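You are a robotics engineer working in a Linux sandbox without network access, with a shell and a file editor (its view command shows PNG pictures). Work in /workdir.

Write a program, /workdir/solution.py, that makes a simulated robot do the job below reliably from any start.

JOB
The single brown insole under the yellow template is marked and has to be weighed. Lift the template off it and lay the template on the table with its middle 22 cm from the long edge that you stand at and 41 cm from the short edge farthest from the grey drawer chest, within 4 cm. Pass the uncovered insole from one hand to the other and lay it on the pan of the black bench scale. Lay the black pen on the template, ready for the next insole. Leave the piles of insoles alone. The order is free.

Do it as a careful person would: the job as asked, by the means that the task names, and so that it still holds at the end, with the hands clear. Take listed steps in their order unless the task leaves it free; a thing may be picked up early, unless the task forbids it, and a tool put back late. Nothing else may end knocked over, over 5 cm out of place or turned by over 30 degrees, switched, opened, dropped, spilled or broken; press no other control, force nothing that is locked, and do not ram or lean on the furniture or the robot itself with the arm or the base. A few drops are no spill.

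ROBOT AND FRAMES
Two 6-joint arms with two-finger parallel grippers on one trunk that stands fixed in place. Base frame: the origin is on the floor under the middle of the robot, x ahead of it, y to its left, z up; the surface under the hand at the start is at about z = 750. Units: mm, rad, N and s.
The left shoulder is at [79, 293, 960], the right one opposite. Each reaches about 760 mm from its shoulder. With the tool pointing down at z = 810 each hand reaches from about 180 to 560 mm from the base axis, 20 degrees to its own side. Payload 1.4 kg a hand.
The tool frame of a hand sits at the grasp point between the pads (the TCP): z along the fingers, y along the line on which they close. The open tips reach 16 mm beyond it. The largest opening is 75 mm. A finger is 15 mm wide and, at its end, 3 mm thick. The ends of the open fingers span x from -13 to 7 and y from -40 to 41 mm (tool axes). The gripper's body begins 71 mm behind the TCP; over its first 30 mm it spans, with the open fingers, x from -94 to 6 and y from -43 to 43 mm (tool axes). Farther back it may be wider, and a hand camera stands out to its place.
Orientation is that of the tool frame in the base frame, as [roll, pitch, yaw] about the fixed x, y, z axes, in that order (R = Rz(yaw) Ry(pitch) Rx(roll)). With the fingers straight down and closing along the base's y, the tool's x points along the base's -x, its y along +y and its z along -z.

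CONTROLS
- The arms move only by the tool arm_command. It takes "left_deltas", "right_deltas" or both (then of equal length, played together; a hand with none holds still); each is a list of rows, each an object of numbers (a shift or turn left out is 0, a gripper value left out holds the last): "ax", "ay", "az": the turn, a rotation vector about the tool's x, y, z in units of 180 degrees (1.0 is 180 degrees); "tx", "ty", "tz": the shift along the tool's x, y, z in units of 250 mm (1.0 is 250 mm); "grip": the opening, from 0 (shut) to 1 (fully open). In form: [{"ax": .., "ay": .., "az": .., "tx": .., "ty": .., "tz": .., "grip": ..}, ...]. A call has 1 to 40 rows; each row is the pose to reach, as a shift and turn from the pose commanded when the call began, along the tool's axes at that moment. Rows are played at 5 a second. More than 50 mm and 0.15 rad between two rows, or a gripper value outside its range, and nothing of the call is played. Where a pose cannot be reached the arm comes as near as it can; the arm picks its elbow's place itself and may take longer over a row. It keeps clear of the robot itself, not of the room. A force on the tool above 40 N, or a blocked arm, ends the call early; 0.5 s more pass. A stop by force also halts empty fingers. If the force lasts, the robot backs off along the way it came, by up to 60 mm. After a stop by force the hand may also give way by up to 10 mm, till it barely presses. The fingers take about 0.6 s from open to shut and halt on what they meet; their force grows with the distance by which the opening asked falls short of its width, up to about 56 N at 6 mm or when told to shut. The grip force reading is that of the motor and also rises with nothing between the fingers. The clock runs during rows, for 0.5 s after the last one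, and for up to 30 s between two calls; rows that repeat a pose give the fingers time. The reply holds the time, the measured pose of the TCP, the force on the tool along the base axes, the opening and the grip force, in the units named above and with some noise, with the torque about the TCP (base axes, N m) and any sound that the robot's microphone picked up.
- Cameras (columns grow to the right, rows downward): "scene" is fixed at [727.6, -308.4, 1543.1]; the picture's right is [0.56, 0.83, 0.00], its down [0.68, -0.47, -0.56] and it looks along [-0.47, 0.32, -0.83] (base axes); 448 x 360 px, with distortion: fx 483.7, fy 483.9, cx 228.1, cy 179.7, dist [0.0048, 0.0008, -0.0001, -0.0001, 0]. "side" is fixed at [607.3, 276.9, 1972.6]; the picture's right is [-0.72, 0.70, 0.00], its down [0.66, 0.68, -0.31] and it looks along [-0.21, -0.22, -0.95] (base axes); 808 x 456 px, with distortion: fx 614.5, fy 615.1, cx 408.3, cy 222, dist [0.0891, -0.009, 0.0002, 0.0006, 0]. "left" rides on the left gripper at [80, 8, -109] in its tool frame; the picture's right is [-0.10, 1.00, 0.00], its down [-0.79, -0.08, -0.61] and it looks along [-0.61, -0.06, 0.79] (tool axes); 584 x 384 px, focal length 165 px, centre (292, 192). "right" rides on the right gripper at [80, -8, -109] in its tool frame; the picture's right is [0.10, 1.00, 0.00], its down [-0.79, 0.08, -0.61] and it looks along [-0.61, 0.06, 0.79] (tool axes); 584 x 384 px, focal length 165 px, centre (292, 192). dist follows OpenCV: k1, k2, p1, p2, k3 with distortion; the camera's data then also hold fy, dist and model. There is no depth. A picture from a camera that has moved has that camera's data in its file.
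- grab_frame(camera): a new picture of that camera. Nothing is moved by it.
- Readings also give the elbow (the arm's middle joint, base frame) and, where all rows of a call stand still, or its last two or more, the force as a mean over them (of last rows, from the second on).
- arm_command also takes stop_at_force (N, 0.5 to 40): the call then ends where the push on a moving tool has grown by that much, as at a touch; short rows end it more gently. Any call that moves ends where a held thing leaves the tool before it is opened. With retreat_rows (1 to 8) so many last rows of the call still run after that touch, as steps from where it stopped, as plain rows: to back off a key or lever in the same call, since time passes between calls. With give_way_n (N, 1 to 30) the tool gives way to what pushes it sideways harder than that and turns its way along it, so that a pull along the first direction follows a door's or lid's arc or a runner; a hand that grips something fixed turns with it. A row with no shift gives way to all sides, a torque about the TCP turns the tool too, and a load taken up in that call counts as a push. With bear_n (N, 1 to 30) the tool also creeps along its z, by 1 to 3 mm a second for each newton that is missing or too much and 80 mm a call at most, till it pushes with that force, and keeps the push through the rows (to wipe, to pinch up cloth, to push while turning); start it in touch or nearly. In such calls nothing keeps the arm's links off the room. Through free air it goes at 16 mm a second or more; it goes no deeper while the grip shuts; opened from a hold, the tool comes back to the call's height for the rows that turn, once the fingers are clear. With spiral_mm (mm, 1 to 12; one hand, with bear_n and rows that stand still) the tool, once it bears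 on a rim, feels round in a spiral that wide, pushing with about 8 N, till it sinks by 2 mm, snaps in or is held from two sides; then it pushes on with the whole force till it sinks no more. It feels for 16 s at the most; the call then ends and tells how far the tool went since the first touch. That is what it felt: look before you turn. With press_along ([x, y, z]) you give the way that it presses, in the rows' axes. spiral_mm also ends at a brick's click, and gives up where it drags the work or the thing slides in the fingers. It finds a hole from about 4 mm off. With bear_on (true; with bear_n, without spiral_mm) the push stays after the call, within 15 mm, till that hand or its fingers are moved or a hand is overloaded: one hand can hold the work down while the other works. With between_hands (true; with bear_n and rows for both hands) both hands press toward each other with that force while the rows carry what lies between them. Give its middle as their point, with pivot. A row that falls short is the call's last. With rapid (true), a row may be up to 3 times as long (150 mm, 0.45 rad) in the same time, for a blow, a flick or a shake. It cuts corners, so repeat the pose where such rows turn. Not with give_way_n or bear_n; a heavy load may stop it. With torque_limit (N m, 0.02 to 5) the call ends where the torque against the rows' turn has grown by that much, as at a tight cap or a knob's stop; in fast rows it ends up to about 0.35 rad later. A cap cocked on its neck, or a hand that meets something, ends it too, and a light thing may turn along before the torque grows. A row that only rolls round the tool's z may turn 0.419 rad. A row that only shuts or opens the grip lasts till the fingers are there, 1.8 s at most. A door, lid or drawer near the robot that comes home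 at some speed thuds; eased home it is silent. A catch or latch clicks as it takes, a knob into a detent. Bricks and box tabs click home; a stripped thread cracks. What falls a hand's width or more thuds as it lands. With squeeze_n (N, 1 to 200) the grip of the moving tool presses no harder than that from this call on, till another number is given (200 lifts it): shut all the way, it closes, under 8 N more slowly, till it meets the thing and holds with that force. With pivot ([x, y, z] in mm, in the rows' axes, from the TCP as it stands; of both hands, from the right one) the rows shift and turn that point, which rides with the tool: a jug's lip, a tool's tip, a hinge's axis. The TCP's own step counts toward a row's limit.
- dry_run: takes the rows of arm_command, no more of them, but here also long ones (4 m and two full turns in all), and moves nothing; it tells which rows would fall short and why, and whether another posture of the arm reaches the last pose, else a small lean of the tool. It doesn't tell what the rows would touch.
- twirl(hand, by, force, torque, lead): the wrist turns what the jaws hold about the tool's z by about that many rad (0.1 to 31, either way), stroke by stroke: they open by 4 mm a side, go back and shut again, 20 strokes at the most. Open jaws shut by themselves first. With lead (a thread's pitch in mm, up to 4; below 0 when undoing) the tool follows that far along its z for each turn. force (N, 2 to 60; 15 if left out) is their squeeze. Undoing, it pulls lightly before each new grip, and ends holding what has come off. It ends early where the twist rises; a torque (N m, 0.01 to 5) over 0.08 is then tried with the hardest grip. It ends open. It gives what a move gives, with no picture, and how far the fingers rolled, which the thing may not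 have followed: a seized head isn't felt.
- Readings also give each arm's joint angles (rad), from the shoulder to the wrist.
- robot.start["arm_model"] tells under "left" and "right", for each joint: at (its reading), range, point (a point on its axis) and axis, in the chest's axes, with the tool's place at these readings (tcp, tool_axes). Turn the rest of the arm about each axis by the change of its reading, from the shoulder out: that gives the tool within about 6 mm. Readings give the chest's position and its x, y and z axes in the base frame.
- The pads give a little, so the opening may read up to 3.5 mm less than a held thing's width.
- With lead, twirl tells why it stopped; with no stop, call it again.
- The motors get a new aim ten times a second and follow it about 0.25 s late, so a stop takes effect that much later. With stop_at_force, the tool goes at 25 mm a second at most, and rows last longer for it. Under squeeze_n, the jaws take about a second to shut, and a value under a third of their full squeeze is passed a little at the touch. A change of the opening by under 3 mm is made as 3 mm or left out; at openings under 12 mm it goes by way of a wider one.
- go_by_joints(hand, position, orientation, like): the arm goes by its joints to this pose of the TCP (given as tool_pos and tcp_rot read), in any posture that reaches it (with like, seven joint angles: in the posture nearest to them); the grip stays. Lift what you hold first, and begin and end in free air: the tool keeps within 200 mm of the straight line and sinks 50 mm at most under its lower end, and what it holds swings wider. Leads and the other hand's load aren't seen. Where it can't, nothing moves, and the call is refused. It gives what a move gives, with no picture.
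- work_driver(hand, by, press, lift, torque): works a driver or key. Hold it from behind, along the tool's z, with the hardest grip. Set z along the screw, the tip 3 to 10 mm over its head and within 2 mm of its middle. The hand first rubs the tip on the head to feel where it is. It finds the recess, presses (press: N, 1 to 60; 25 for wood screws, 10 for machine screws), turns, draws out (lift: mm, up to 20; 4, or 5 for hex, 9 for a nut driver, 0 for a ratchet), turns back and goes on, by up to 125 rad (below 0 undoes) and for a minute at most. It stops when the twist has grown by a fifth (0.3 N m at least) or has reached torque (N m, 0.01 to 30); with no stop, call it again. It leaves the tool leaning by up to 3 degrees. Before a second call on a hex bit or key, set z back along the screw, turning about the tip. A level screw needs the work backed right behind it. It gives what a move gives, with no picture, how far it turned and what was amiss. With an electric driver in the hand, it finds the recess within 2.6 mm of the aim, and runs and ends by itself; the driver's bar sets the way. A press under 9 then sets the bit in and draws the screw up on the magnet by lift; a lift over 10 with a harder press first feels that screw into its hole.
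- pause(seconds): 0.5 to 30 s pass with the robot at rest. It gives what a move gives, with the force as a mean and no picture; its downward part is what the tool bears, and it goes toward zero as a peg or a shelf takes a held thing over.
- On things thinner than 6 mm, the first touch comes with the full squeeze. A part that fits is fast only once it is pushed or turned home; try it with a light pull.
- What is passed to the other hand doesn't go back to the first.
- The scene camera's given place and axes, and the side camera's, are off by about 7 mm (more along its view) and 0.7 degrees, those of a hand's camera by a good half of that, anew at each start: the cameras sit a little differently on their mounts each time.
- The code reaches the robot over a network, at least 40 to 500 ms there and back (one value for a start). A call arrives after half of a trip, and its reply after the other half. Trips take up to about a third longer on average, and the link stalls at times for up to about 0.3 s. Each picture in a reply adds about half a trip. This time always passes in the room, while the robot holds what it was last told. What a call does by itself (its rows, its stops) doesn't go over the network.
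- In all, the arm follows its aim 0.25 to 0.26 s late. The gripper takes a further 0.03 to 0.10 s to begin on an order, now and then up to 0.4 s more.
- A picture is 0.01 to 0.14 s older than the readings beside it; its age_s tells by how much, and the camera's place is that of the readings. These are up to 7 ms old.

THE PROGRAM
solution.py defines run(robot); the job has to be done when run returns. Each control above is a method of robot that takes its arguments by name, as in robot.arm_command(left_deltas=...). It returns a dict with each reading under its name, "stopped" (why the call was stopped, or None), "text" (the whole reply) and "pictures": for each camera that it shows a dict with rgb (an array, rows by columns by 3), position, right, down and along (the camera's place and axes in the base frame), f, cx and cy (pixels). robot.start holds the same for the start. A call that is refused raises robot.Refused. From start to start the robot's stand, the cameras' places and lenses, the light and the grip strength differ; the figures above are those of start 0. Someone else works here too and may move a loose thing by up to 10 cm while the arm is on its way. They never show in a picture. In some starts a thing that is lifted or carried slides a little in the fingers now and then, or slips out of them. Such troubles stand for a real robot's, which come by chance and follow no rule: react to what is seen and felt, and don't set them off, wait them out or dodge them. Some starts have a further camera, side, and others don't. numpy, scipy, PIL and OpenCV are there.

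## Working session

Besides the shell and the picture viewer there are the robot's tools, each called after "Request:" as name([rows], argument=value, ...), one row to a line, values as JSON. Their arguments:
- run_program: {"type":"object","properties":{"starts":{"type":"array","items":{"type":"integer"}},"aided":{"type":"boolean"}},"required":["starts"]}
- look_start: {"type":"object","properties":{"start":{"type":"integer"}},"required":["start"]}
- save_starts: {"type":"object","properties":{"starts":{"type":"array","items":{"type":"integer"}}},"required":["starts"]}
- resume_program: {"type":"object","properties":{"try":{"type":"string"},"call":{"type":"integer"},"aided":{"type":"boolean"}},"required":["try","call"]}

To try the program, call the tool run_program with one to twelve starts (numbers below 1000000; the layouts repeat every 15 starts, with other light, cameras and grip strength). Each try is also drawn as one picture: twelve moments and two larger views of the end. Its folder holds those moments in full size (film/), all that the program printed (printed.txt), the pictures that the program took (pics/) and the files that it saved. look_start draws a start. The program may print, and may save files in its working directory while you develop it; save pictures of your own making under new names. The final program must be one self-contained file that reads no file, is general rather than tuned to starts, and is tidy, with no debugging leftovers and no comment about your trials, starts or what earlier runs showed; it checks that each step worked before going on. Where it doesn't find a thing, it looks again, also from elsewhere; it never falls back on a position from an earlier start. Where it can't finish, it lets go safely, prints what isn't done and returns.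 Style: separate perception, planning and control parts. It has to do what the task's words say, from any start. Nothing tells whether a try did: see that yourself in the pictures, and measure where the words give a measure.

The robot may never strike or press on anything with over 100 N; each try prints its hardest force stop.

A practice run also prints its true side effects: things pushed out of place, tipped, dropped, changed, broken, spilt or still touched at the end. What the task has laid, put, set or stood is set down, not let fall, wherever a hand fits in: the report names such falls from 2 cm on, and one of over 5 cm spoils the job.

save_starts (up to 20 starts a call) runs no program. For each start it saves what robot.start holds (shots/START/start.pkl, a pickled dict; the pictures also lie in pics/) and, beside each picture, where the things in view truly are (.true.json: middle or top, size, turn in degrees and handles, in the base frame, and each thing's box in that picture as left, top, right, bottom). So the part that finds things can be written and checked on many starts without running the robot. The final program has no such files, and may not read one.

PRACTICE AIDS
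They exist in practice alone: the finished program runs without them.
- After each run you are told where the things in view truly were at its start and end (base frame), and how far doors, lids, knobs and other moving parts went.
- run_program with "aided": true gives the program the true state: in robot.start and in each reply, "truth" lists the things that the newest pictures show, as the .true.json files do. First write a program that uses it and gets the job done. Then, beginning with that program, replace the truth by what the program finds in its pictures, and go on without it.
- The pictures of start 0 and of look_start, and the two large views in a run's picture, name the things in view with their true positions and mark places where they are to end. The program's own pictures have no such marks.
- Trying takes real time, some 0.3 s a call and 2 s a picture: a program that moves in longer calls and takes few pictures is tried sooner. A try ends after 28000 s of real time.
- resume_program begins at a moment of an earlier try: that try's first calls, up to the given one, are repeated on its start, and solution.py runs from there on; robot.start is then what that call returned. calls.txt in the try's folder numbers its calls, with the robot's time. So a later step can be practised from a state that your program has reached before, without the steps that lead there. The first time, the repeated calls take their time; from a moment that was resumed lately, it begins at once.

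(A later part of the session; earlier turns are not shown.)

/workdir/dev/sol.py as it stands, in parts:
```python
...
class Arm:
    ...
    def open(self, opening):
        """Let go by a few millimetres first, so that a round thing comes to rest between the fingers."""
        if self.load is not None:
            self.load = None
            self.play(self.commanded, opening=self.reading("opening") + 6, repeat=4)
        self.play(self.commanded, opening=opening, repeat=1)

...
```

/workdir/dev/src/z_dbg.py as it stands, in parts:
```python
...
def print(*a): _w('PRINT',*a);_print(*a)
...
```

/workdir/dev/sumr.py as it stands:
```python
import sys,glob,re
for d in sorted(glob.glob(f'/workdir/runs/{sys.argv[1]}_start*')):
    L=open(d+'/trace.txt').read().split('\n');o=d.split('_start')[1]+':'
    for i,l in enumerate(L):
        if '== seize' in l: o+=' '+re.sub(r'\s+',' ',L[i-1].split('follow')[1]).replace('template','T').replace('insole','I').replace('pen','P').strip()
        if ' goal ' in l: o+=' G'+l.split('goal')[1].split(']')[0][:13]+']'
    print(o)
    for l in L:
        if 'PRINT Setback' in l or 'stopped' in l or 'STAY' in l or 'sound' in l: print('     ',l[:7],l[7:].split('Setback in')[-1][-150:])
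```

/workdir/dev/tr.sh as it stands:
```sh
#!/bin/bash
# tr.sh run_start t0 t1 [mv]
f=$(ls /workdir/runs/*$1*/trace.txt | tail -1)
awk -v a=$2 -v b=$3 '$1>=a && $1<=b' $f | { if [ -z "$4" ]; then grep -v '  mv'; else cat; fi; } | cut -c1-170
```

Request:
run_program(starts=[1002,1007,1022,1037,1003,1005,1006,1009], aided=true)

```text
start 1002: the program ran to its end; ended at 256 s after 208 calls; force stops 0; side effects: none; picture: runs/038_start1002/film.png
truly, at the start (base frame, mm): left marking template middle [572.0, 99.0, 759.0], turned -45.0 degrees; table marking spot top [552.0, -85.0, 750.0], turned -135.0 degrees; right insole middle [580.0, 100.0, 756.0], turned -45.0 degrees; bench scale pan top [451.0, -225.0, 768.0], turned -135.0 degrees; pen middle [376.0, -11.0, 755.0], turned -108.0 degrees; bench scale tare button middle [339.0, -190.0, 769.0], slid to -0.0 (shut 0.0, open 2.0); bench scale middle [438.0, -212.0, 759.0], turned -135.0 degrees; left insole middle [681.0, 197.0, 791.0], turned -45.0 degrees; left insole middle [679.0, 202.0, 785.0], turned -45.0 degrees; left insole middle [690.0, 215.0, 780.0], turned -46.0 degrees; left insole middle [695.0, 230.0, 774.0], turned -49.0 degrees; left insole middle [699.0, 243.0, 767.0], turned -51.0 degrees; left insole middle [704.0, 254.0, 761.0], turned -51.0 degrees; left insole middle [707.0, 262.0, 755.0], turned -52.0 degrees; marked left insole middle [344.0, -479.0, 805.0], turned 136.0 degrees; marked left insole middle [344.0, -489.0, 818.0], turned 132.0 degrees
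truly, at the end (base frame, mm): left marking template middle [530.0, -49.0, 755.0], turned -46.0 degrees; table marking spot top [552.0, -85.0, 750.0], turned -135.0 degrees; right insole middle [447.0, -231.0, 773.0], turned -135.0 degrees; bench scale pan top [451.0, -225.0, 768.0], turned -135.0 degrees; pen middle [549.0, -64.0, 764.0], turned -46.0 degrees; marked left insole middle [346.0, -495.0, 824.0], turned 131.0 degrees; marked left insole middle [344.0, -489.0, 818.0], turned 132.0 degrees; marked left insole middle [344.0, -479.0, 805.0], turned 136.0 degrees; marked left insole middle [349.0, -492.0, 812.0], turned 132.0 degrees; marked left insole middle [356.0, -487.0, 799.0], turned 135.0 degrees; marked left insole middle [354.0, -482.0, 793.0], turned 136.0 degrees; marked left insole middle [363.0, -486.0, 787.0], turned 138.0 degrees; marked left insole middle [371.0, -485.0, 781.0], turned 138.0 degrees; marked left insole middle [359.0, -467.0, 768.0], turned 137.0 degrees; marked left insole middle [365.0, -482.0, 775.0], turned 136.0 degrees; marked left insole middle [371.0, -476.0, 761.0], turned 142.0 degrees
truly, parts that move: bench scale tare button slides from 0 (shut) to 2 (open) mm: -0 at the start, -0 to -0 on the way, -0 at the end
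Done: laying the template at its place on the table
Done: passing the insole from hand to hand onto the scale
Done: laying the pen on the template

start 1007: the program ran to its end; ended at 345 s after 301 calls; force stops 0; side effects: none; picture: runs/038_start1007/film.png
truly, at the start (base frame, mm): left marking template middle [608.0, 63.0, 759.0], turned -45.0 degrees; table marking spot top [587.0, -120.0, 750.0], turned -135.0 degrees; right insole middle [616.0, 64.0, 756.0], turned -45.0 degrees; bench scale pan top [486.0, -260.0, 768.0], turned -135.0 degrees; pen middle [412.0, -47.0, 755.0], turned -108.0 degrees; bench scale tare button middle [374.0, -226.0, 769.0], slid to -0.0 (shut 0.0, open 2.0); bench scale middle [474.0, -247.0, 759.0], turned -135.0 degrees; marked left insole middle [379.0, -514.0, 805.0], turned 136.0 degrees; marked left insole middle [379.0, -524.0, 818.0], turned 132.0 degrees; marked left insole middle [381.0, -531.0, 824.0], turned 131.0 degrees; marked left insole middle [385.0, -528.0, 812.0], turned 132.0 degrees; marked left insole middle [389.0, -517.0, 793.0], turned 136.0 degrees; marked left insole middle [391.0, -522.0, 799.0], turned 135.0 degrees; marked left insole middle [394.0, -502.0, 768.0], turned 137.0 degrees; marked left insole middle [398.0, -521.0, 787.0], turned 138.0 degrees; marked left insole middle [400.0, -517.0, 775.0], turned 136.0 degrees
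truly, at the end (base frame, mm): left marking template middle [579.0, -85.0, 755.0], turned -45.0 degrees; table marking spot top [587.0, -120.0, 750.0], turned -135.0 degrees; right insole middle [473.0, -253.0, 773.0], turned -130.0 degrees; bench scale pan top [486.0, -260.0, 768.0], turned -135.0 degrees; pen middle [596.0, -103.0, 764.0], turned -43.0 degrees; marked left insole middle [381.0, -531.0, 824.0], turned 131.0 degrees; marked left insole middle [379.0, -524.0, 818.0], turned 132.0 degrees; marked left insole middle [379.0, -514.0, 805.0], turned 136.0 degrees; marked left insole middle [385.0, -528.0, 812.0], turned 132.0 degrees; marked left insole middle [391.0, -522.0, 799.0], turned 135.0 degrees; marked left insole middle [389.0, -517.0, 793.0], turned 136.0 degrees; marked left insole middle [398.0, -521.0, 787.0], turned 138.0 degrees; marked left insole middle [394.0, -502.0, 768.0], turned 137.0 degrees; marked left insole middle [406.0, -520.0, 781.0], turned 138.0 degrees; marked left insole middle [400.0, -517.0, 775.0], turned 136.0 degrees; marked left insole middle [406.0, -512.0, 761.0], turned 142.0 degrees
truly, parts that move: bench scale tare button slides from 0 (shut) to 2 (open) mm: -0 at the start, -0 to -0 on the way, -0 at the end
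Setback in passing the insole from hand to hand onto the scale: the insole has moved.
Done: laying the template at its place on the table
Done: passing the insole from hand to hand onto the scale
Done: laying the pen on the template

start 1022: the program ran to its end; ended at 222 s after 224 calls; force stops 0; side effects: none; picture: runs/038_start1022/film.png
truly, at the start (base frame, mm): left marking template middle [608.0, 63.0, 759.0], turned -45.0 degrees; table marking spot top [587.0, -120.0, 750.0], turned -135.0 degrees; right insole middle [616.0, 64.0, 756.0], turned -45.0 degrees; bench scale pan top [486.0, -260.0, 768.0], turned -135.0 degrees; pen middle [412.0, -47.0, 755.0], turned -108.0 degrees; bench scale tare button middle [374.0, -226.0, 769.0], slid to -0.0 (shut 0.0, open 2.0); bench scale middle [474.0, -247.0, 759.0], turned -135.0 degrees; marked left insole middle [379.0, -514.0, 805.0], turned 136.0 degrees; marked left insole middle [379.0, -524.0, 818.0], turned 132.0 degrees; marked left insole middle [381.0, -531.0, 824.0], turned 131.0 degrees; marked left insole middle [385.0, -528.0, 812.0], turned 132.0 degrees; marked left insole middle [389.0, -517.0, 793.0], turned 136.0 degrees; marked left insole middle [391.0, -522.0, 799.0], turned 135.0 degrees; marked left insole middle [394.0, -502.0, 768.0], turned 137.0 degrees; marked left insole middle [398.0, -521.0, 787.0], turned 138.0 degrees; marked left insole middle [400.0, -517.0, 775.0], turned 136.0 degrees
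truly, at the end (base frame, mm): left marking template middle [581.0, -84.0, 755.0], turned -46.0 degrees; table marking spot top [587.0, -120.0, 750.0], turned -135.0 degrees; right insole middle [472.0, -256.0, 773.0], turned -135.0 degrees; bench scale pan top [486.0, -260.0, 768.0], turned -135.0 degrees; pen middle [606.0, -106.0, 764.0], turned -44.0 degrees; marked left insole middle [381.0, -531.0, 824.0], turned 131.0 degrees; marked left insole middle [379.0, -524.0, 818.0], turned 132.0 degrees; marked left insole middle [379.0, -514.0, 805.0], turned 136.0 degrees; marked left insole middle [385.0, -528.0, 812.0], turned 132.0 degrees; marked left insole middle [391.0, -522.0, 799.0], turned 135.0 degrees; marked left insole middle [389.0, -517.0, 793.0], turned 136.0 degrees; marked left insole middle [398.0, -521.0, 787.0], turned 138.0 degrees; marked left insole middle [394.0, -502.0, 768.0], turned 137.0 degrees; marked left insole middle [406.0, -520.0, 781.0], turned 138.0 degrees; marked left insole middle [400.0, -517.0, 775.0], turned 136.0 degrees; marked left insole middle [406.0, -512.0, 761.0], turned 142.0 degrees
truly, parts that move: bench scale tare button slides from 0 (shut) to 2 (open) mm: -0 at the start, -0 to -0 on the way, -0 at the end
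Done: laying the template at its place on the table
Done: passing the insole from hand to hand onto the scale
Done: laying the pen on the template

start 1037: the program ran to its end; ended at 277 s after 248 calls; force stops 0; side effects: none; picture: runs/038_start1037/film.png
truly, at the start (base frame, mm): left marking template middle [607.0, 63.0, 759.0], turned -45.0 degrees; table marking spot top [587.0, -120.0, 750.0], turned -135.0 degrees; right insole middle [616.0, 64.0, 756.0], turned -45.0 degrees; bench scale pan top [487.0, -260.0, 768.0], turned -135.0 degrees; pen middle [412.0, -47.0, 755.0], turned -108.0 degrees; bench scale tare button middle [374.0, -225.0, 769.0], slid to -0.0 (shut 0.0, open 2.0); bench scale middle [474.0, -247.0, 759.0], turned -135.0 degrees; marked left insole middle [379.0, -514.0, 805.0], turned 136.0 degrees; marked left insole middle [379.0, -524.0, 818.0], turned 132.0 degrees; marked left insole middle [381.0, -531.0, 824.0], turned 131.0 degrees; marked left insole middle [395.0, -502.0, 768.0], turned 137.0 degrees; marked left insole middle [389.0, -517.0, 793.0], turned 136.0 degrees; marked left insole middle [385.0, -528.0, 812.0], turned 132.0 degrees; marked left insole middle [391.0, -522.0, 799.0], turned 135.0 degrees; marked left insole middle [398.0, -521.0, 787.0], turned 138.0 degrees; marked left insole middle [400.0, -517.0, 775.0], turned 136.0 degrees
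truly, at the end (base frame, mm): left marking template middle [584.0, -84.0, 755.0], turned -46.0 degrees; table marking spot top [587.0, -120.0, 750.0], turned -135.0 degrees; right insole middle [479.0, -257.0, 773.0], turned -136.0 degrees; bench scale pan top [487.0, -260.0, 768.0], turned -135.0 degrees; pen middle [605.0, -105.0, 764.0], turned -44.0 degrees; marked left insole middle [381.0, -531.0, 824.0], turned 131.0 degrees; marked left insole middle [379.0, -524.0, 818.0], turned 132.0 degrees; marked left insole middle [379.0, -514.0, 805.0], turned 136.0 degrees; marked left insole middle [385.0, -528.0, 812.0], turned 132.0 degrees; marked left insole middle [391.0, -522.0, 799.0], turned 135.0 degrees; marked left insole middle [389.0, -517.0, 793.0], turned 136.0 degrees; marked left insole middle [398.0, -521.0, 787.0], turned 138.0 degrees; marked left insole middle [395.0, -502.0, 768.0], turned 137.0 degrees; marked left insole middle [406.0, -520.0, 781.0], turned 138.0 degrees; marked left insole middle [400.0, -517.0, 775.0], turned 136.0 degrees; marked left insole middle [406.0, -512.0, 761.0], turned 142.0 degrees
truly, parts that move: bench scale tare button slides from 0 (shut) to 2 (open) mm: -0 at the start, -0 to -0 on the way, -0 at the end
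Done: laying the template at its place on the table
Done: passing the insole from hand to hand onto the scale
Done: laying the pen on the template

start 1003: the program ran to its end; ended at 300 s after 224 calls; force stops 0; side effects: none; picture: runs/038_start1003/film.png
truly, at the start (base frame, mm): left marking template middle [572.0, 169.0, 759.0], turned -45.0 degrees; table marking spot top [552.0, -14.0, 750.0], turned -135.0 degrees; right insole middle [580.0, 170.0, 756.0], turned -45.0 degrees; bench scale pan top [451.0, -154.0, 768.0], turned -135.0 degrees; pen middle [376.0, 59.0, 755.0], turned -108.0 degrees; bench scale tare button middle [339.0, -119.0, 769.0], slid to -0.0 (shut 0.0, open 2.0); bench scale middle [438.0, -141.0, 759.0], turned -135.0 degrees; marked left insole middle [344.0, -408.0, 805.0], turned 136.0 degrees; marked left insole middle [344.0, -418.0, 818.0], turned 132.0 degrees; marked left insole middle [346.0, -425.0, 824.0], turned 131.0 degrees; marked left insole middle [349.0, -422.0, 812.0], turned 132.0 degrees; marked left insole middle [354.0, -411.0, 793.0], turned 136.0 degrees; marked left insole middle [356.0, -416.0, 799.0], turned 135.0 degrees; marked left insole middle [359.0, -396.0, 768.0], turned 137.0 degrees; left insole middle [681.0, 267.0, 791.0], turned -45.0 degrees; left insole middle [679.0, 273.0, 785.0], turned -45.0 degrees
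truly, at the end (base frame, mm): left marking template middle [544.0, 1.0, 755.0], turned -46.0 degrees; table marking spot top [552.0, -14.0, 750.0], turned -135.0 degrees; right insole middle [453.0, -149.0, 773.0], turned -134.0 degrees; bench scale pan top [450.0, -155.0, 768.0], turned -134.0 degrees; pen middle [558.0, -4.0, 764.0], turned -45.0 degrees; marked left insole middle [346.0, -425.0, 824.0], turned 131.0 degrees; marked left insole middle [344.0, -418.0, 818.0], turned 132.0 degrees; marked left insole middle [349.0, -422.0, 812.0], turned 132.0 degrees; marked left insole middle [344.0, -408.0, 805.0], turned 136.0 degrees; marked left insole middle [356.0, -416.0, 799.0], turned 135.0 degrees; marked left insole middle [354.0, -411.0, 793.0], turned 136.0 degrees; marked left insole middle [363.0, -415.0, 787.0], turned 138.0 degrees; marked left insole middle [371.0, -414.0, 781.0], turned 138.0 degrees; marked left insole middle [365.0, -411.0, 775.0], turned 136.0 degrees; marked left insole middle [359.0, -396.0, 768.0], turned 137.0 degrees; marked left insole middle [371.0, -405.0, 761.0], turned 142.0 degrees
truly, parts that move: bench scale tare button slides from 0 (shut) to 2 (open) mm: -0 at the start, -0 to -0 on the way, -0 at the end
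Done: laying the template at its place on the table
Done: passing the insole from hand to hand onto the scale
Done: laying the pen on the template

start 1005: the program ran to its end; ended at 263 s after 250 calls; force stops 0; side effects: none; picture: runs/038_start1005/film.png
truly, at the start (base frame, mm): left marking template middle [501.0, 98.0, 759.0], turned -45.0 degrees; table marking spot top [481.0, -85.0, 750.0], turned -135.0 degrees; right insole middle [510.0, 99.0, 756.0], turned -45.0 degrees; bench scale pan top [380.0, -225.0, 768.0], turned -135.0 degrees; pen middle [305.0, -11.0, 755.0], turned -108.0 degrees; bench scale middle [368.0, -212.0, 759.0], turned -135.0 degrees; bench scale tare button middle [268.0, -190.0, 769.0], slid to -0.0 (shut 0.0, open 2.0); paper slip middle [541.0, -272.0, 751.0], its own corners [[532.0, -228.0, 750.0], [497.0, -264.0, 750.0], [549.0, -316.0, 750.0], [585.0, -281.0, 750.0]], 100% lying open; wedge insole middle [636.0, -194.0, 812.0], turned -147.0 degrees; wedge insole middle [643.0, -206.0, 835.0], turned -148.0 degrees; wedge insole middle [645.0, -217.0, 842.0], turned -148.0 degrees; wedge insole middle [642.0, -209.0, 828.0], turned -145.0 degrees; wedge insole middle [642.0, -198.0, 820.0], turned -146.0 degrees; wedge insole middle [632.0, -182.0, 790.0], turned -145.0 degrees; wedge insole middle [638.0, -186.0, 797.0], turned -146.0 degrees; wedge insole middle [640.0, -194.0, 805.0], turned -143.0 degrees
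truly, at the end (base frame, mm): left marking template middle [460.0, -44.0, 755.0], turned -45.0 degrees; table marking spot top [481.0, -85.0, 750.0], turned -135.0 degrees; right insole middle [380.0, -231.0, 773.0], turned -132.0 degrees; bench scale pan top [380.0, -225.0, 768.0], turned -135.0 degrees; pen middle [480.0, -54.0, 764.0], turned -45.0 degrees; marked left insole middle [275.0, -495.0, 824.0], turned 131.0 degrees; marked left insole middle [273.0, -489.0, 818.0], turned 132.0 degrees; marked left insole middle [279.0, -492.0, 812.0], turned 132.0 degrees; marked left insole middle [273.0, -479.0, 805.0], turned 136.0 degrees; marked left insole middle [285.0, -487.0, 799.0], turned 135.0 degrees; marked left insole middle [283.0, -482.0, 793.0], turned 136.0 degrees; marked left insole middle [292.0, -486.0, 787.0], turned 138.0 degrees; marked left insole middle [300.0, -485.0, 781.0], turned 138.0 degrees; marked left insole middle [294.0, -482.0, 775.0], turned 136.0 degrees; marked left insole middle [288.0, -467.0, 768.0], turned 137.0 degrees; marked left insole middle [300.0, -476.0, 761.0], turned 142.0 degrees
truly, parts that move: bench scale tare button slides from 0 (shut) to 2 (open) mm: -0 at the start, -0 to -0 on the way, -0 at the end
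Setback in passing the insole from hand to hand onto the scale: the insole has moved.
Done: laying the template at its place on the table
Done: passing the insole from hand to hand onto the scale
Done: laying the pen on the template

start 1006: the program ran to its end; ended at 263 s after 225 calls; force stops 0; side effects: none; picture: runs/038_start1006/film.png
truly, at the start (base frame, mm): left marking template middle [607.0, 205.0, 759.0], turned -45.0 degrees; table marking spot top [587.0, 21.0, 750.0], turned -135.0 degrees; right insole middle [616.0, 206.0, 756.0], turned -45.0 degrees; bench scale pan top [487.0, -119.0, 768.0], turned -135.0 degrees; pen middle [412.0, 95.0, 755.0], turned -108.0 degrees; bench scale tare button middle [374.0, -84.0, 769.0], slid to -0.0 (shut 0.0, open 2.0); bench scale middle [474.0, -106.0, 759.0], turned -135.0 degrees; marked left insole middle [379.0, -373.0, 805.0], turned 136.0 degrees; marked left insole middle [379.0, -383.0, 818.0], turned 132.0 degrees; marked left insole middle [381.0, -389.0, 824.0], turned 131.0 degrees; marked left insole middle [385.0, -386.0, 812.0], turned 132.0 degrees; marked left insole middle [389.0, -376.0, 793.0], turned 136.0 degrees; marked left insole middle [391.0, -381.0, 799.0], turned 135.0 degrees; marked left insole middle [395.0, -361.0, 768.0], turned 137.0 degrees; marked left insole middle [398.0, -380.0, 787.0], turned 138.0 degrees; marked left insole middle [400.0, -376.0, 775.0], turned 136.0 degrees
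truly, at the end (base frame, mm): left marking template middle [580.0, 57.0, 755.0], turned -47.0 degrees; table marking spot top [587.0, 21.0, 750.0], turned -135.0 degrees; right insole middle [487.0, -127.0, 773.0], turned -135.0 degrees; bench scale pan top [487.0, -119.0, 768.0], turned -135.0 degrees; pen middle [595.0, 46.0, 764.0], turned -46.0 degrees; marked left insole middle [381.0, -389.0, 824.0], turned 131.0 degrees; marked left insole middle [379.0, -383.0, 818.0], turned 132.0 degrees; marked left insole middle [385.0, -386.0, 812.0], turned 132.0 degrees; marked left insole middle [379.0, -373.0, 805.0], turned 136.0 degrees; marked left insole middle [391.0, -381.0, 799.0], turned 135.0 degrees; marked left insole middle [389.0, -376.0, 793.0], turned 136.0 degrees; marked left insole middle [398.0, -380.0, 787.0], turned 138.0 degrees; marked left insole middle [406.0, -379.0, 781.0], turned 138.0 degrees; marked left insole middle [400.0, -376.0, 775.0], turned 136.0 degrees; marked left insole middle [395.0, -361.0, 768.0], turned 137.0 degrees; marked left insole middle [406.0, -370.0, 761.0], turned 142.0 degrees
truly, parts that move: bench scale tare button slides from 0 (shut) to 2 (open) mm: -0 at the start, -0 to -0 on the way, -0 at the end
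Done: laying the template at its place on the table
Done: passing the insole from hand to hand onto the scale
Done: laying the pen on the template

start 1009: the program ran to its end; ended at 226 s after 206 calls; force stops 0; side effects: none; picture: runs/038_start1009/film.png
truly, at the start (base frame, mm): left marking template middle [572.0, 99.0, 759.0], turned -45.0 degrees; table marking spot top [552.0, -85.0, 750.0], turned -135.0 degrees; right insole middle [580.0, 100.0, 756.0], turned -45.0 degrees; bench scale pan top [451.0, -225.0, 768.0], turned -135.0 degrees; pen middle [376.0, -11.0, 755.0], turned -108.0 degrees; bench scale tare button middle [339.0, -190.0, 769.0], slid to -0.0 (shut 0.0, open 2.0); bench scale middle [438.0, -212.0, 759.0], turned -135.0 degrees; left insole middle [681.0, 197.0, 791.0], turned -45.0 degrees; left insole middle [679.0, 202.0, 785.0], turned -45.0 degrees; left insole middle [690.0, 215.0, 780.0], turned -46.0 degrees; left insole middle [695.0, 230.0, 774.0], turned -49.0 degrees; marked left insole middle [344.0, -479.0, 805.0], turned 136.0 degrees; marked left insole middle [344.0, -489.0, 818.0], turned 132.0 degrees; marked left insole middle [346.0, -495.0, 824.0], turned 131.0 degrees; marked left insole middle [349.0, -492.0, 812.0], turned 132.0 degrees; marked left insole middle [354.0, -482.0, 793.0], turned 136.0 degrees
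truly, at the end (base frame, mm): left marking template middle [542.0, -60.0, 755.0], turned -47.0 degrees; table marking spot top [552.0, -85.0, 750.0], turned -135.0 degrees; right insole middle [452.0, -222.0, 773.0], turned -136.0 degrees; bench scale pan top [451.0, -225.0, 768.0], turned -135.0 degrees; pen middle [563.0, -75.0, 764.0], turned -46.0 degrees; marked left insole middle [346.0, -495.0, 824.0], turned 131.0 degrees; marked left insole middle [344.0, -489.0, 818.0], turned 132.0 degrees; marked left insole middle [344.0, -479.0, 805.0], turned 136.0 degrees; marked left insole middle [349.0, -492.0, 812.0], turned 132.0 degrees; marked left insole middle [356.0, -487.0, 799.0], turned 135.0 degrees; marked left insole middle [354.0, -482.0, 793.0], turned 136.0 degrees; marked left insole middle [363.0, -486.0, 787.0], turned 138.0 degrees; marked left insole middle [371.0, -485.0, 781.0], turned 138.0 degrees; marked left insole middle [359.0, -467.0, 768.0], turned 137.0 degrees; marked left insole middle [365.0, -482.0, 775.0], turned 136.0 degrees; marked left insole middle [371.0, -476.0, 761.0], turned 142.0 degrees
truly, parts that move: bench scale tare button slides from 0 (shut) to 2 (open) mm: -0 at the start, -0 to -0 on the way, -0 at the end
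Done: laying the template at its place on the table
Done: passing the insole from hand to hand onto the scale
Done: laying the pen on the template
```

```bash
cd /workdir/dev; python3 t30.py 038; python3 sumr.py 038; grep "==\|PRINT\|crowd" ../runs/038_start1007/trace.txt; grep "==\|PRINT\|crowd" ../runs/038_start1037/trace.txt | tr '\n' ' '
```

```text
038_start1002 ['left', '0', '0.0', '38'] skew -0 inhand [-3.3 -0.  -5.3] tip in T 20 1 7 lag 12 |  0.70 [26.  2.] 0; 0.46 [-58
038_start1003 ['left', '0', '0.0', '30'] skew -0 inhand [-6.4  0.5 -2.4] tip in T 14 1 8 lag 15 |  0.66 [18.  6.] 0; 0.40 [-58
038_start1005 ['left', '0', '0.0', '30'] skew -0 inhand [ 0.2  0.  -5.3] tip in T 20 3 7 lag 12 |  0.58 [24.  6.] 0; 0.35 [-46
038_start1006 ['left', '0', '0.0', '38'] skew 0 inhand [-6.6  0.4 -3.9] tip in T 14 2 6 lag 10 |  0.71 [24.  2.] 0; 0.45 [-60
038_start1007 ['left', '-18', '0.0', '44'] skew -2 inhand [-16.7   0.7  -3. ] tip in T 7 1 8 lag 12 |  0.64 [34. -2.] 0; 0.47 [-56
038_start1009 ['left', '0', '0.0', '38'] skew 0 inhand [-0.3 -0.1 -7.2] tip in T 22 2 5 lag 11 |  0.62 [28.  4.] 0; 0.45 [-58
038_start1022 ['left', '-18', '0.0', '44'] skew 0 inhand [-14.9   0.1  -7.3] tip in T 8 3 4 lag 10 |  0.67 [38.  2.] 0; 0.48 [-46
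038_start1037 ['left', '-18', '0.0', '44'] skew 0 inhand [-17.6   0.8  -5.6] tip in T 6 2 7 lag 12 |  0.65 [38. -2.] 0; 0.47 [-48
1002: G [526.6 -56.5] T [-25.5 1.7 2.6] I [-81.6 -2.2 -2.8] I [-11. -4.8 -8.8] P [-0.4 1.9 -5.3]
1003: G [550.5  14.9] T [-25.3 1.8 3.1] I [-79.6 1. -1.9] I [-13.4 -4.6 -6.9] P [-0.5 -1.4 -2.3]
1005: G [464.7 -42. ] T [-22.6 2.3 2.2] I [-79.3 -0.2 -3.2] I [-10.9 -4.1 -8.6] P [ 2.7 0.5 -7.6]
        63.8   passing the insole from hand to hand onto the scale: the insole has moved.
1006: G [579.2  57.7] T [-23.6 2.3 2.7] I [-79.7 -1. -2.1] I [-7.9 -3.2 -7.6] P [-0.7 0.5 -4.8]
1007: G [581.2 -83.6] T [-20.7 2.5 2.9] I [-80. -1.8 -2.3] I [-10.5 -6.8 -7.1] P [-11.5 -1.3 -5.7]
        94.7   passing the insole from hand to hand onto the scale: the insole has moved.
       187.2      STAY right [] [0.34, 1.14, 0.0, 0.83, 0.92, 0.72, -1.3]
1009: G [543.  -46.8] T [-22.6 3.4 1.4] I [-78.8 0.5 -3.9] I [-10.3 -6. -8.7] P [ 2.3 -0.9 -7.9]
1022: G [580.4 -85.6] T [-18.8 4.6 1.8] I [-81.2 -1.6 -3.2] I [-12.6 -5.1 -8. ] P [-14. 0.2 -7.6]
1037: G [582.5 -82.7] T [-21. 2.4 2.6] I [-81. -1.6 -2.6] I [-11.5 -4.9 -6.4] P [-15.6 -0.6 -5.3]
   0.0 == measure_table
  14.7 == pick
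  16.8 == lift
  39.0 == seize
  44.4 == carry
  47.6 == set_down
  72.7 == check_template
  81.8 == calibrate
  84.7 == pick_insole
  91.8 crowd 0.00 0.00 0
  91.8 crowd 0.00 0.00 0
  91.8 == lift
  94.7 PRINT Setback in passing the insole from hand to hand onto the scale: the insole has moved.
  94.7 == recover
  97.7 == pick_insole
 100.7 crowd 0.13 0.00 1.0
 100.7 == swing_heel
 139.9 crowd 0.00 0.00 0
 139.9 crowd 0.00 0.09 0
 139.9 == lift
 154.8 == seize
 160.6 == hand_over
 160.6 == carry
 201.8 == seize
 215.3 == carry
 222.6 == set_down
 244.7 == check_insole
 246.8 == pick
 256.6 == lift
 281.9 == seize
 288.1 == carry
 293.1 == set_down
 322.1 == check_pen
 324.3 == check_template
 325.9 == check_insole
 332.8 == check_pen
 340.1 == recover
 344.6 PRINT Done: laying the template at its place on the table
 344.6 PRINT Done: passing the insole from hand to hand onto the scale
 344.6 PRINT Done: laying the pen on the template
   0.0 == measure_table   14.4 == pick   16.5 == lift   32.0 == seize   37.4 == carry   40.5 == set_down   59.9 == check_template   68.8 == calibrate   74.7 == pick_insole   82.5 crowd 0.00 0.00 0   82.5 crowd 0.00 0.00 0   82.5 == lift  101.5 == seize  107.7 == hand_over  107.7 == carry  130.0 == seize  143.9 == carry  151.6 == set_down  174.0 == check_insole  176.0 == pick  185.4 == lift  215.7 == seize  221.9 == carry  225.7 == set_down  255.2 == check_pen  257.2 == check_template  258.8 == check_insole  265.7 == check_pen  272.9 == recover  277.2 PRINT Done: laying the template at its place on the table  277.2 PRINT Done: passing the insole from hand to hand onto the scale  277.2 PRINT Done: laying the pen on the template 
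```

```bash
cd /workdir/dev; ./tr.sh 038_start1007 160 202 1 | cut -c1-150
```

```text
 160.6     mv l [652.2  49.4 791.9] err [ -5.5   2.5 -15.7] F [ 2.1 -0.4 -0.9] o 45.1 12.7   
 160.6   fit 26 insole 0.79 w0.72 [720.    9.3 809. ] [ -3.5  -8.  -31.2]
 160.6  load insole [-80.7  -1.3  -5.7] [ 1.5  6.5 -1.7] 45.1 12.7
 160.6 == hand_over
 160.6 spot [517.2 -27.1 791.1] [  0.    0.  -90.2]
 160.6 == carry
 161.9     mv l [651.   50.5 806.7] err [ -4.6   3.2 -17. ] F [-7.1  2.9 -0.8] o 45.1 12.2   
 164.4     mv l [518.7  56.3 790.3] err [ -2.2   5.6 -11.6] F [ 3.6 -1.5 -2.2] o 45.1 12.4   
 165.4     mv l [517.5  53.6 791.2] err [-1.   5.7 -5.3] F [ 0.4  1.3 -1.7] o 45.1 13.1   
 166.3     mv l [516.8  51.1 791.5] err [-0.4  3.4  1.2] F [-2.1  1.   0.5] o 45.1 12.8   
 167.3     mv l [516.6  51.6 788.2] err [0.1 1.4 4.5] F [-2.7  1.4  0.9] o 45.1 12.6   
 167.3   fit 27 insole 0.69 w0.72 [537.4 -23.6 796.9] [  0.8   0.6 -80. ]
 167.3   fit 27 insole 0.90 w0.71 [512.9 -28.8 777.6] [ -0.1   8.3 -92.4]
 167.3  load insole [-80.4  -0.7  -0.9] [ 0.1 -2.6 -0. ] 45.1 12.6
 168.9     mv l [515.1  54.2 782. ] err [-1.2  2.1 -3.1] F [ 3.  -0.3  0.1] o 45.1 11.6   
 169.8     mv l [515.7  53.3 781.9] err [ -2.1   2.  -10.7] F [ 4.3 -2.1 -2.7] o 45.1 12.9   
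 170.8     mv l [516.6  53.  789.9] err [ -2.3   1.7 -10.4] F [ 4.5 -1.2 -2.1] o 45.1 12.4   
 170.8   fit 28 insole 0.67 w0.71 [503.8 -24.1 803.7] [  4.6  -5.7 -97.9]
 170.8  load insole [-78.1   0.9  -6.2] [-5.5  3.   7.4] 45.1 12.4
 172.3     mv l [523.1  50.8 799.6] err [2.2 1.8 4.8] F [ 0.2 -0.3 -0.2] o 45.1 11.9   
 173.3     mv l [515.4  50.8 781.4] err [-0.3  1.6  1.9] F [-7.6  2.5  0.4] o 45.1 12.8   
 174.2     mv l [517.6  50.5 781.3] err [-0.8  1.1 -1. ] F [-1.9  1.4 -0.4] o 45.1 12.6   
 174.2   fit 29 insole 0.77 w0.71 [509.   -7.1 783.9] [  8.8   5.7 -97.1]
 174.2  load insole [-56.9  -0.6  -8.5] [-17.8  -0.4  14.3] 45.1 12.6
 178.6     mv r [497.9 -48.5 886. ] err [-1.7 -2.2  2.1] F [-9.4 -3.2 -1.2] o 74.9 0.0   
 178.6   search 30 insole 0.55 [521.  -21.1] -87; 0.48 [517.   28.9] -90;
 178.6   fit 30 insole 0.82 w0.73 [525.5 -22.1 764.3] [ -1.4   8.2 -82.9]
 180.5     mv r [523.4 -45.  810.6] err [-1.4 -0.4  4. ] F [-12.3  -1.5  -0.1] o 74.9 0.0   
 181.4     mv r [524.8 -44.3 806.7] err [-1.4 -0.2  4. ] F [-5.1 -0.8  0.5] o 74.9 0.1   
 181.4   fit 31 insole 0.88 w0.74 [532.  -25.8 775.2] [ -9.5   9.  -83.5]
 181.4  follow insole [ 11.9 -14.6  31.7]
 183.1     mv r [526.9 -32.8 778.7] err [-4.3 -4.4 -6.8] F [ 1.8  0.5 -0.2] o 74.9 0.1   
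 184.1     mv r [536.4 -28.  798.5] err [ 1.6 -4.   2.2] F [ 1.9  0.1 -0.2] o 74.9 0.0   
 185.0     mv r [530.7 -26.8 787.6] err [ 2.1 -2.3  0.3] F [ 1.1 -0.8 -0.9] o 74.9 0.1   
 185.0   fit 32 insole 0.65 w0.73 [521.3 -35.3 765. ] [ -7.8   6.  -81.7]
 185.0  follow insole [-10.    7.8  23.4]
 186.3     mv r [537.5 -20.9 776.7] err [23.7  1.8 16.6] F [2.7 0.5 0.8] o 74.9 0.1   
 187.2     STAY right [] [0.34, 1.14, 0.0, 0.83, 0.92, 0.72, -1.3]
 188.2     mv r [538.5 -19.8 788.6] err [42.1  6.6 44.7] F [-5.1 -1.2 -1.3] o 74.9 0.0   
 189.5     mv r [526.9 -21.9 783.9] err [3.3 0.4 9.7] F [-12.1  -3.1   1.7] o 74.9 0.0   
 190.5     mv r [517.  -24.1 762.5] err [ 5.7  1.8 12. ] F [6.1 0.5 0.3] o 74.9 0.0   
 191.5     mv r [515.8 -22.7 760.9] err [ 7.   4.5 12.6] F [5.3 0.1 2.3] o 74.9 0.0   
 191.5   fit 33 insole 0.87 w0.73 [525.9 -30.7 776.9] [-11.1   8.3 -85.5]
 191.5  follow insole [ -7.   -6.1 -18.9]
 192.9     mv r [513.2 -23.8 764. ] err [1.  1.8 3.9] F [-8.2 -1.6  1.9] o 74.9 0.1   
 193.9     mv r [516.8 -23.5 768.1] err [-1.4 -1.1 -0.8] F [-1.   1.3 -0.1] o 74.9 0.1   
 194.8     mv r [519.1 -20.4 771. ] err [-1.7 -0.9 -2.8] F [ 7.   1.5 -2. ] o 74.9 0.0   
 195.8     mv r [517.3 -21.3 768.1] err [-3.9 -1.8 -7.7] F [-2.2 -0.9 -0.1] o 74.9 0.1   
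 196.7     mv r [525.8 -18.3 782. ] err [2.2 0.3 1.5] F [ 0.6  0.9 -0.1] o 74.9 0.0   
 196.7   fit 34 insole 0.91 w0.74 [526.8 -31.  777.2] [-10.1   8.7 -85. ]
 196.7  follow insole [-13.9  -0.5   2.8]
 198.0     mv r [515.6 -21.3 770.6] err [-2.3 -0.1 -1. ] F [-9.6 -1.9  2.3] o 74.9 0.0   
 198.9     mv r [521.5 -20.7 771.8] err [-1.1  0.1 -2.4] F [ 8.2  1.  -1.1] o 74.9 0.0   
 199.9     mv r [519.7 -20.8 770.2] err [-1.8  0.1 -5.4] F [11.6  2.9 -1.7] o 74.9 0.1   
 200.8     mv r [518.4 -21.2 770.7] err [-3.5 -0.3 -7.9] F [-0.5 -0.6 -1.6] o 74.9 0.0   
 201.8     mv r [519.7 -20.6 772.7] err [-4.  -0.1 -8.4] F [-8.5 -1.2  0.2] o 74.9 0.1   
 201.8   fit 35 insole 0.91 w0.75 [528.4 -30.3 777.4] [-10.1   8.8 -85.4]
 201.8  follow insole [-10.5  -6.8  -7.1]
 201.8 == seize
```

```bash
cd /workdir/dev; python3 vp.py 038_start1007 3 0.9 80 0 500 300 26 27 28 29 30 31 32 33 35
```

```text
(no output)
```

View /workdir/dev/out/t.png

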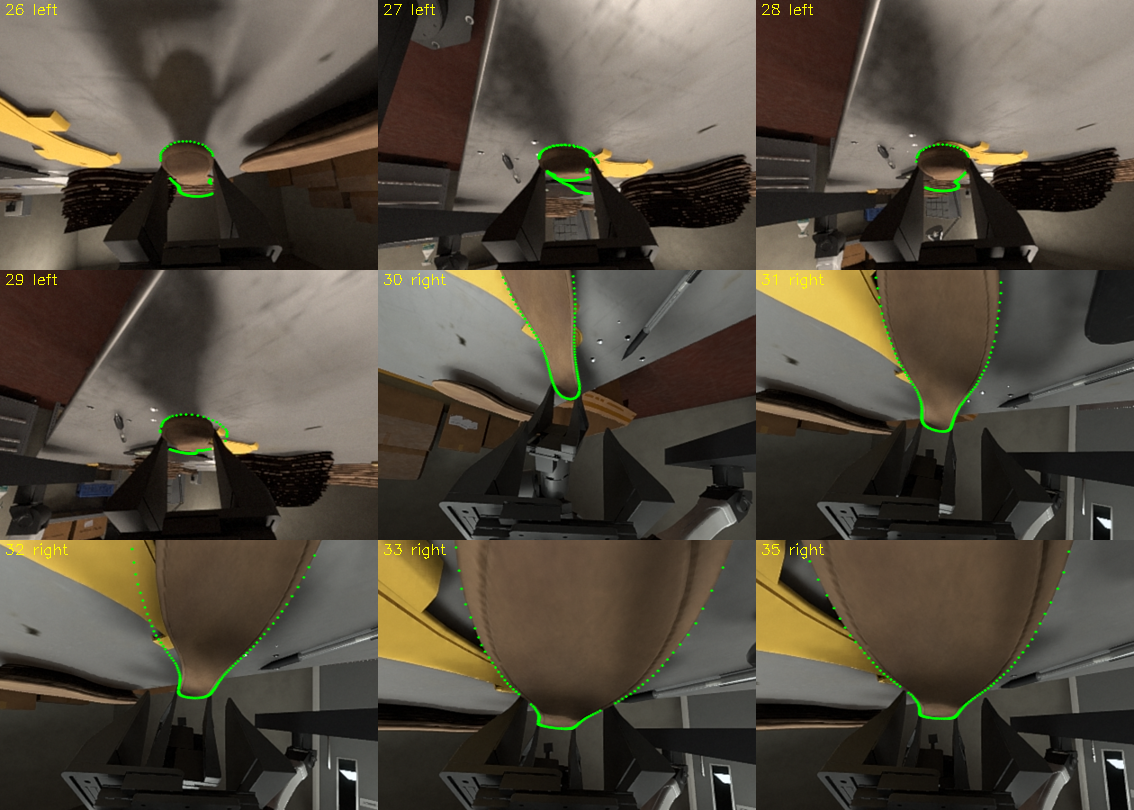

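```bash
cd /workdir/dev; cat > t32.py <<'E'
import sys,glob,re,numpy as np
num=lambda x,n=0:np.array(re.findall(r'\[([^\]]*)\]',x)[n].split(),float)
for run in sys.argv[1:]:
  for d in sorted(glob.glob(f'/workdir/runs/{run}_start*')):
    L=[l for l in open(d+'/trace.txt').read().split('\n') if ' mv ' not in l];o=d.split('/')[-1][:3]+'/'+d.split('start')[1]+':'
    for i,l in enumerate(L):
        if 'load insole' in l and num(l)[0]<-45:
            q=[];j=i-1
            while 'fit' in L[j] and 'insole' in L[j]: q.append(L[j].split()[4]);j-=1
            o+=' |%s %.0f %.0f %.0f'%('/'.join(x[2:] for x in q[::-1]),*num(l,1))
        if '== seize' in l and 'follow insole' in L[i-1] and num(L[i-1])[0]>-45:
            o+='  R: z%.0f %.0f %.0f'%(num(L[i-2])[2],*num(L[i-2],1)[:2])
    print(o)
E
python3 t32.py 033 034 036 037 038
```

```text
033/1044: |78 2 2 -1 |96 1 -4 -1 |56 1 -4 -1 |75 4 3 -2 |86 0 2 0 |74 -0 1 1  R: z792 -3 2
033/1088: |74 3 3 -2 |90 1 2 -1  R: z787 8 8
033/1094: |83 1 1 -0 |70 2 1 -0  R: z802 3 6
033/120: |94 3 -2 -1 |82 2 -3 -0  R: z791 3 3
033/121: |79 1 1 -0 |87 -3 0 -0 |68 1 1 -2 |68 -2 0 -0  R: z790 4 2
033/122: |83 3 1 -1 |90 -0 -2 0 |86 2 -2 0  R: z786 -3 5
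034/123: |83 1 1 -1 |99 1 -7 -1 |75 0 -6 0  R: z794 3 6
034/124: |83 1 2 -0 |92 0 1 -0  R: z788 -1 6
034/125: |75 1 1 0 |89 1 -3 -0 |74 3 4 -5 |88 1 2 -1 |94 1 -7 -1 |77 -7 -0 7 |71 -7 -0 7  R: z780 -5 5
034/126: |68 0 1 -0 |90 -1 0 -0  R: z790 -1 2
034/127: |76 4 2 -3 |83 -4 -1 0 |66 -4 -1 0  R: z788 -2 5
034/128: |71 6 3 -3 |91 0 1 -0 |84 -1 1 1  R: z786 5 6
034/129: |80 1 0 -1 |80 -0 -0 -0  R: z795 -2 2
034/130: |76 1 1 0 |89 0 1 -1  R: z794 -0 8
034/131: |77 -1 1 1 |88 0 1 1  R: z797 2 6
034/132: |76 1 1 -0 |84 2 -1 -1  R: z793 0 0
034/133: |71 3 1 -2 |95 1 2 -1  R: z788 10 9
034/134: |83 1 1 -1 |79 3 1 -1  R: z803 1 8
036/0: |78 2 1 -1 |89 2 -4 -1 |80 2 -4 -2  R: z788 1 3
036/2: |78 3 2 -2 |82 2 -0 -0 |75 1 -1 -0  R: z787 -1 5
036/4: |92 3 1 -1 |94 1 0 -0  R: z793 2 7
037/0: |95 4 -8 -4 |39/00/47 4 -8 -4  R: z788 2 7
037/1: |81 2 2 -1 |80 2 1 -2  R: z789 2 5
037/1088: |75 4 2 -2 |92 -0 1 -0 |85 1 1 0  R: z784 4 6
037/122: |82 3 3 -1 |93 -2 -2 1 |88 -0 -2 1  R: z788 -6 4
037/2: |78 2 3 -1 |83 6 2 -4 |74 6 4 -4  R: z787 2 4
037/4: |95 3 1 -1 |95 2 1 -1  R: z792 0 6
038/1002: |83 3 1 -1 |83 2 -0 0  R: z793 0 0
038/1003: |79 2 -0 -1 |95 1 0 -1  R: z788 8 8
038/1005: |87 2 -0 -1 |88 1 1 0  R: z792 -1 2
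038/1006: |76 -1 1 1 |81 -3 -0 1 |66 4 1 -1 |60/00/68 4 1 -1  R: z791 5 4
038/1007: |79 2 6 -2 |69/90 0 -3 -0 |67 -6 3 7 |77 -18 -0 14  R: z777 -10 9
038/1009: |76 -0 2 -0 |91 1 2 -1  R: z792 -2 6
038/1022: |83 2 2 -1 |88 -1 1 0 |93 -1 1 0  R: z788 -6 4
038/1037: |76 1 2 -0 |82 5 2 -3 |78 5 1 -3  R: z786 0 5
```

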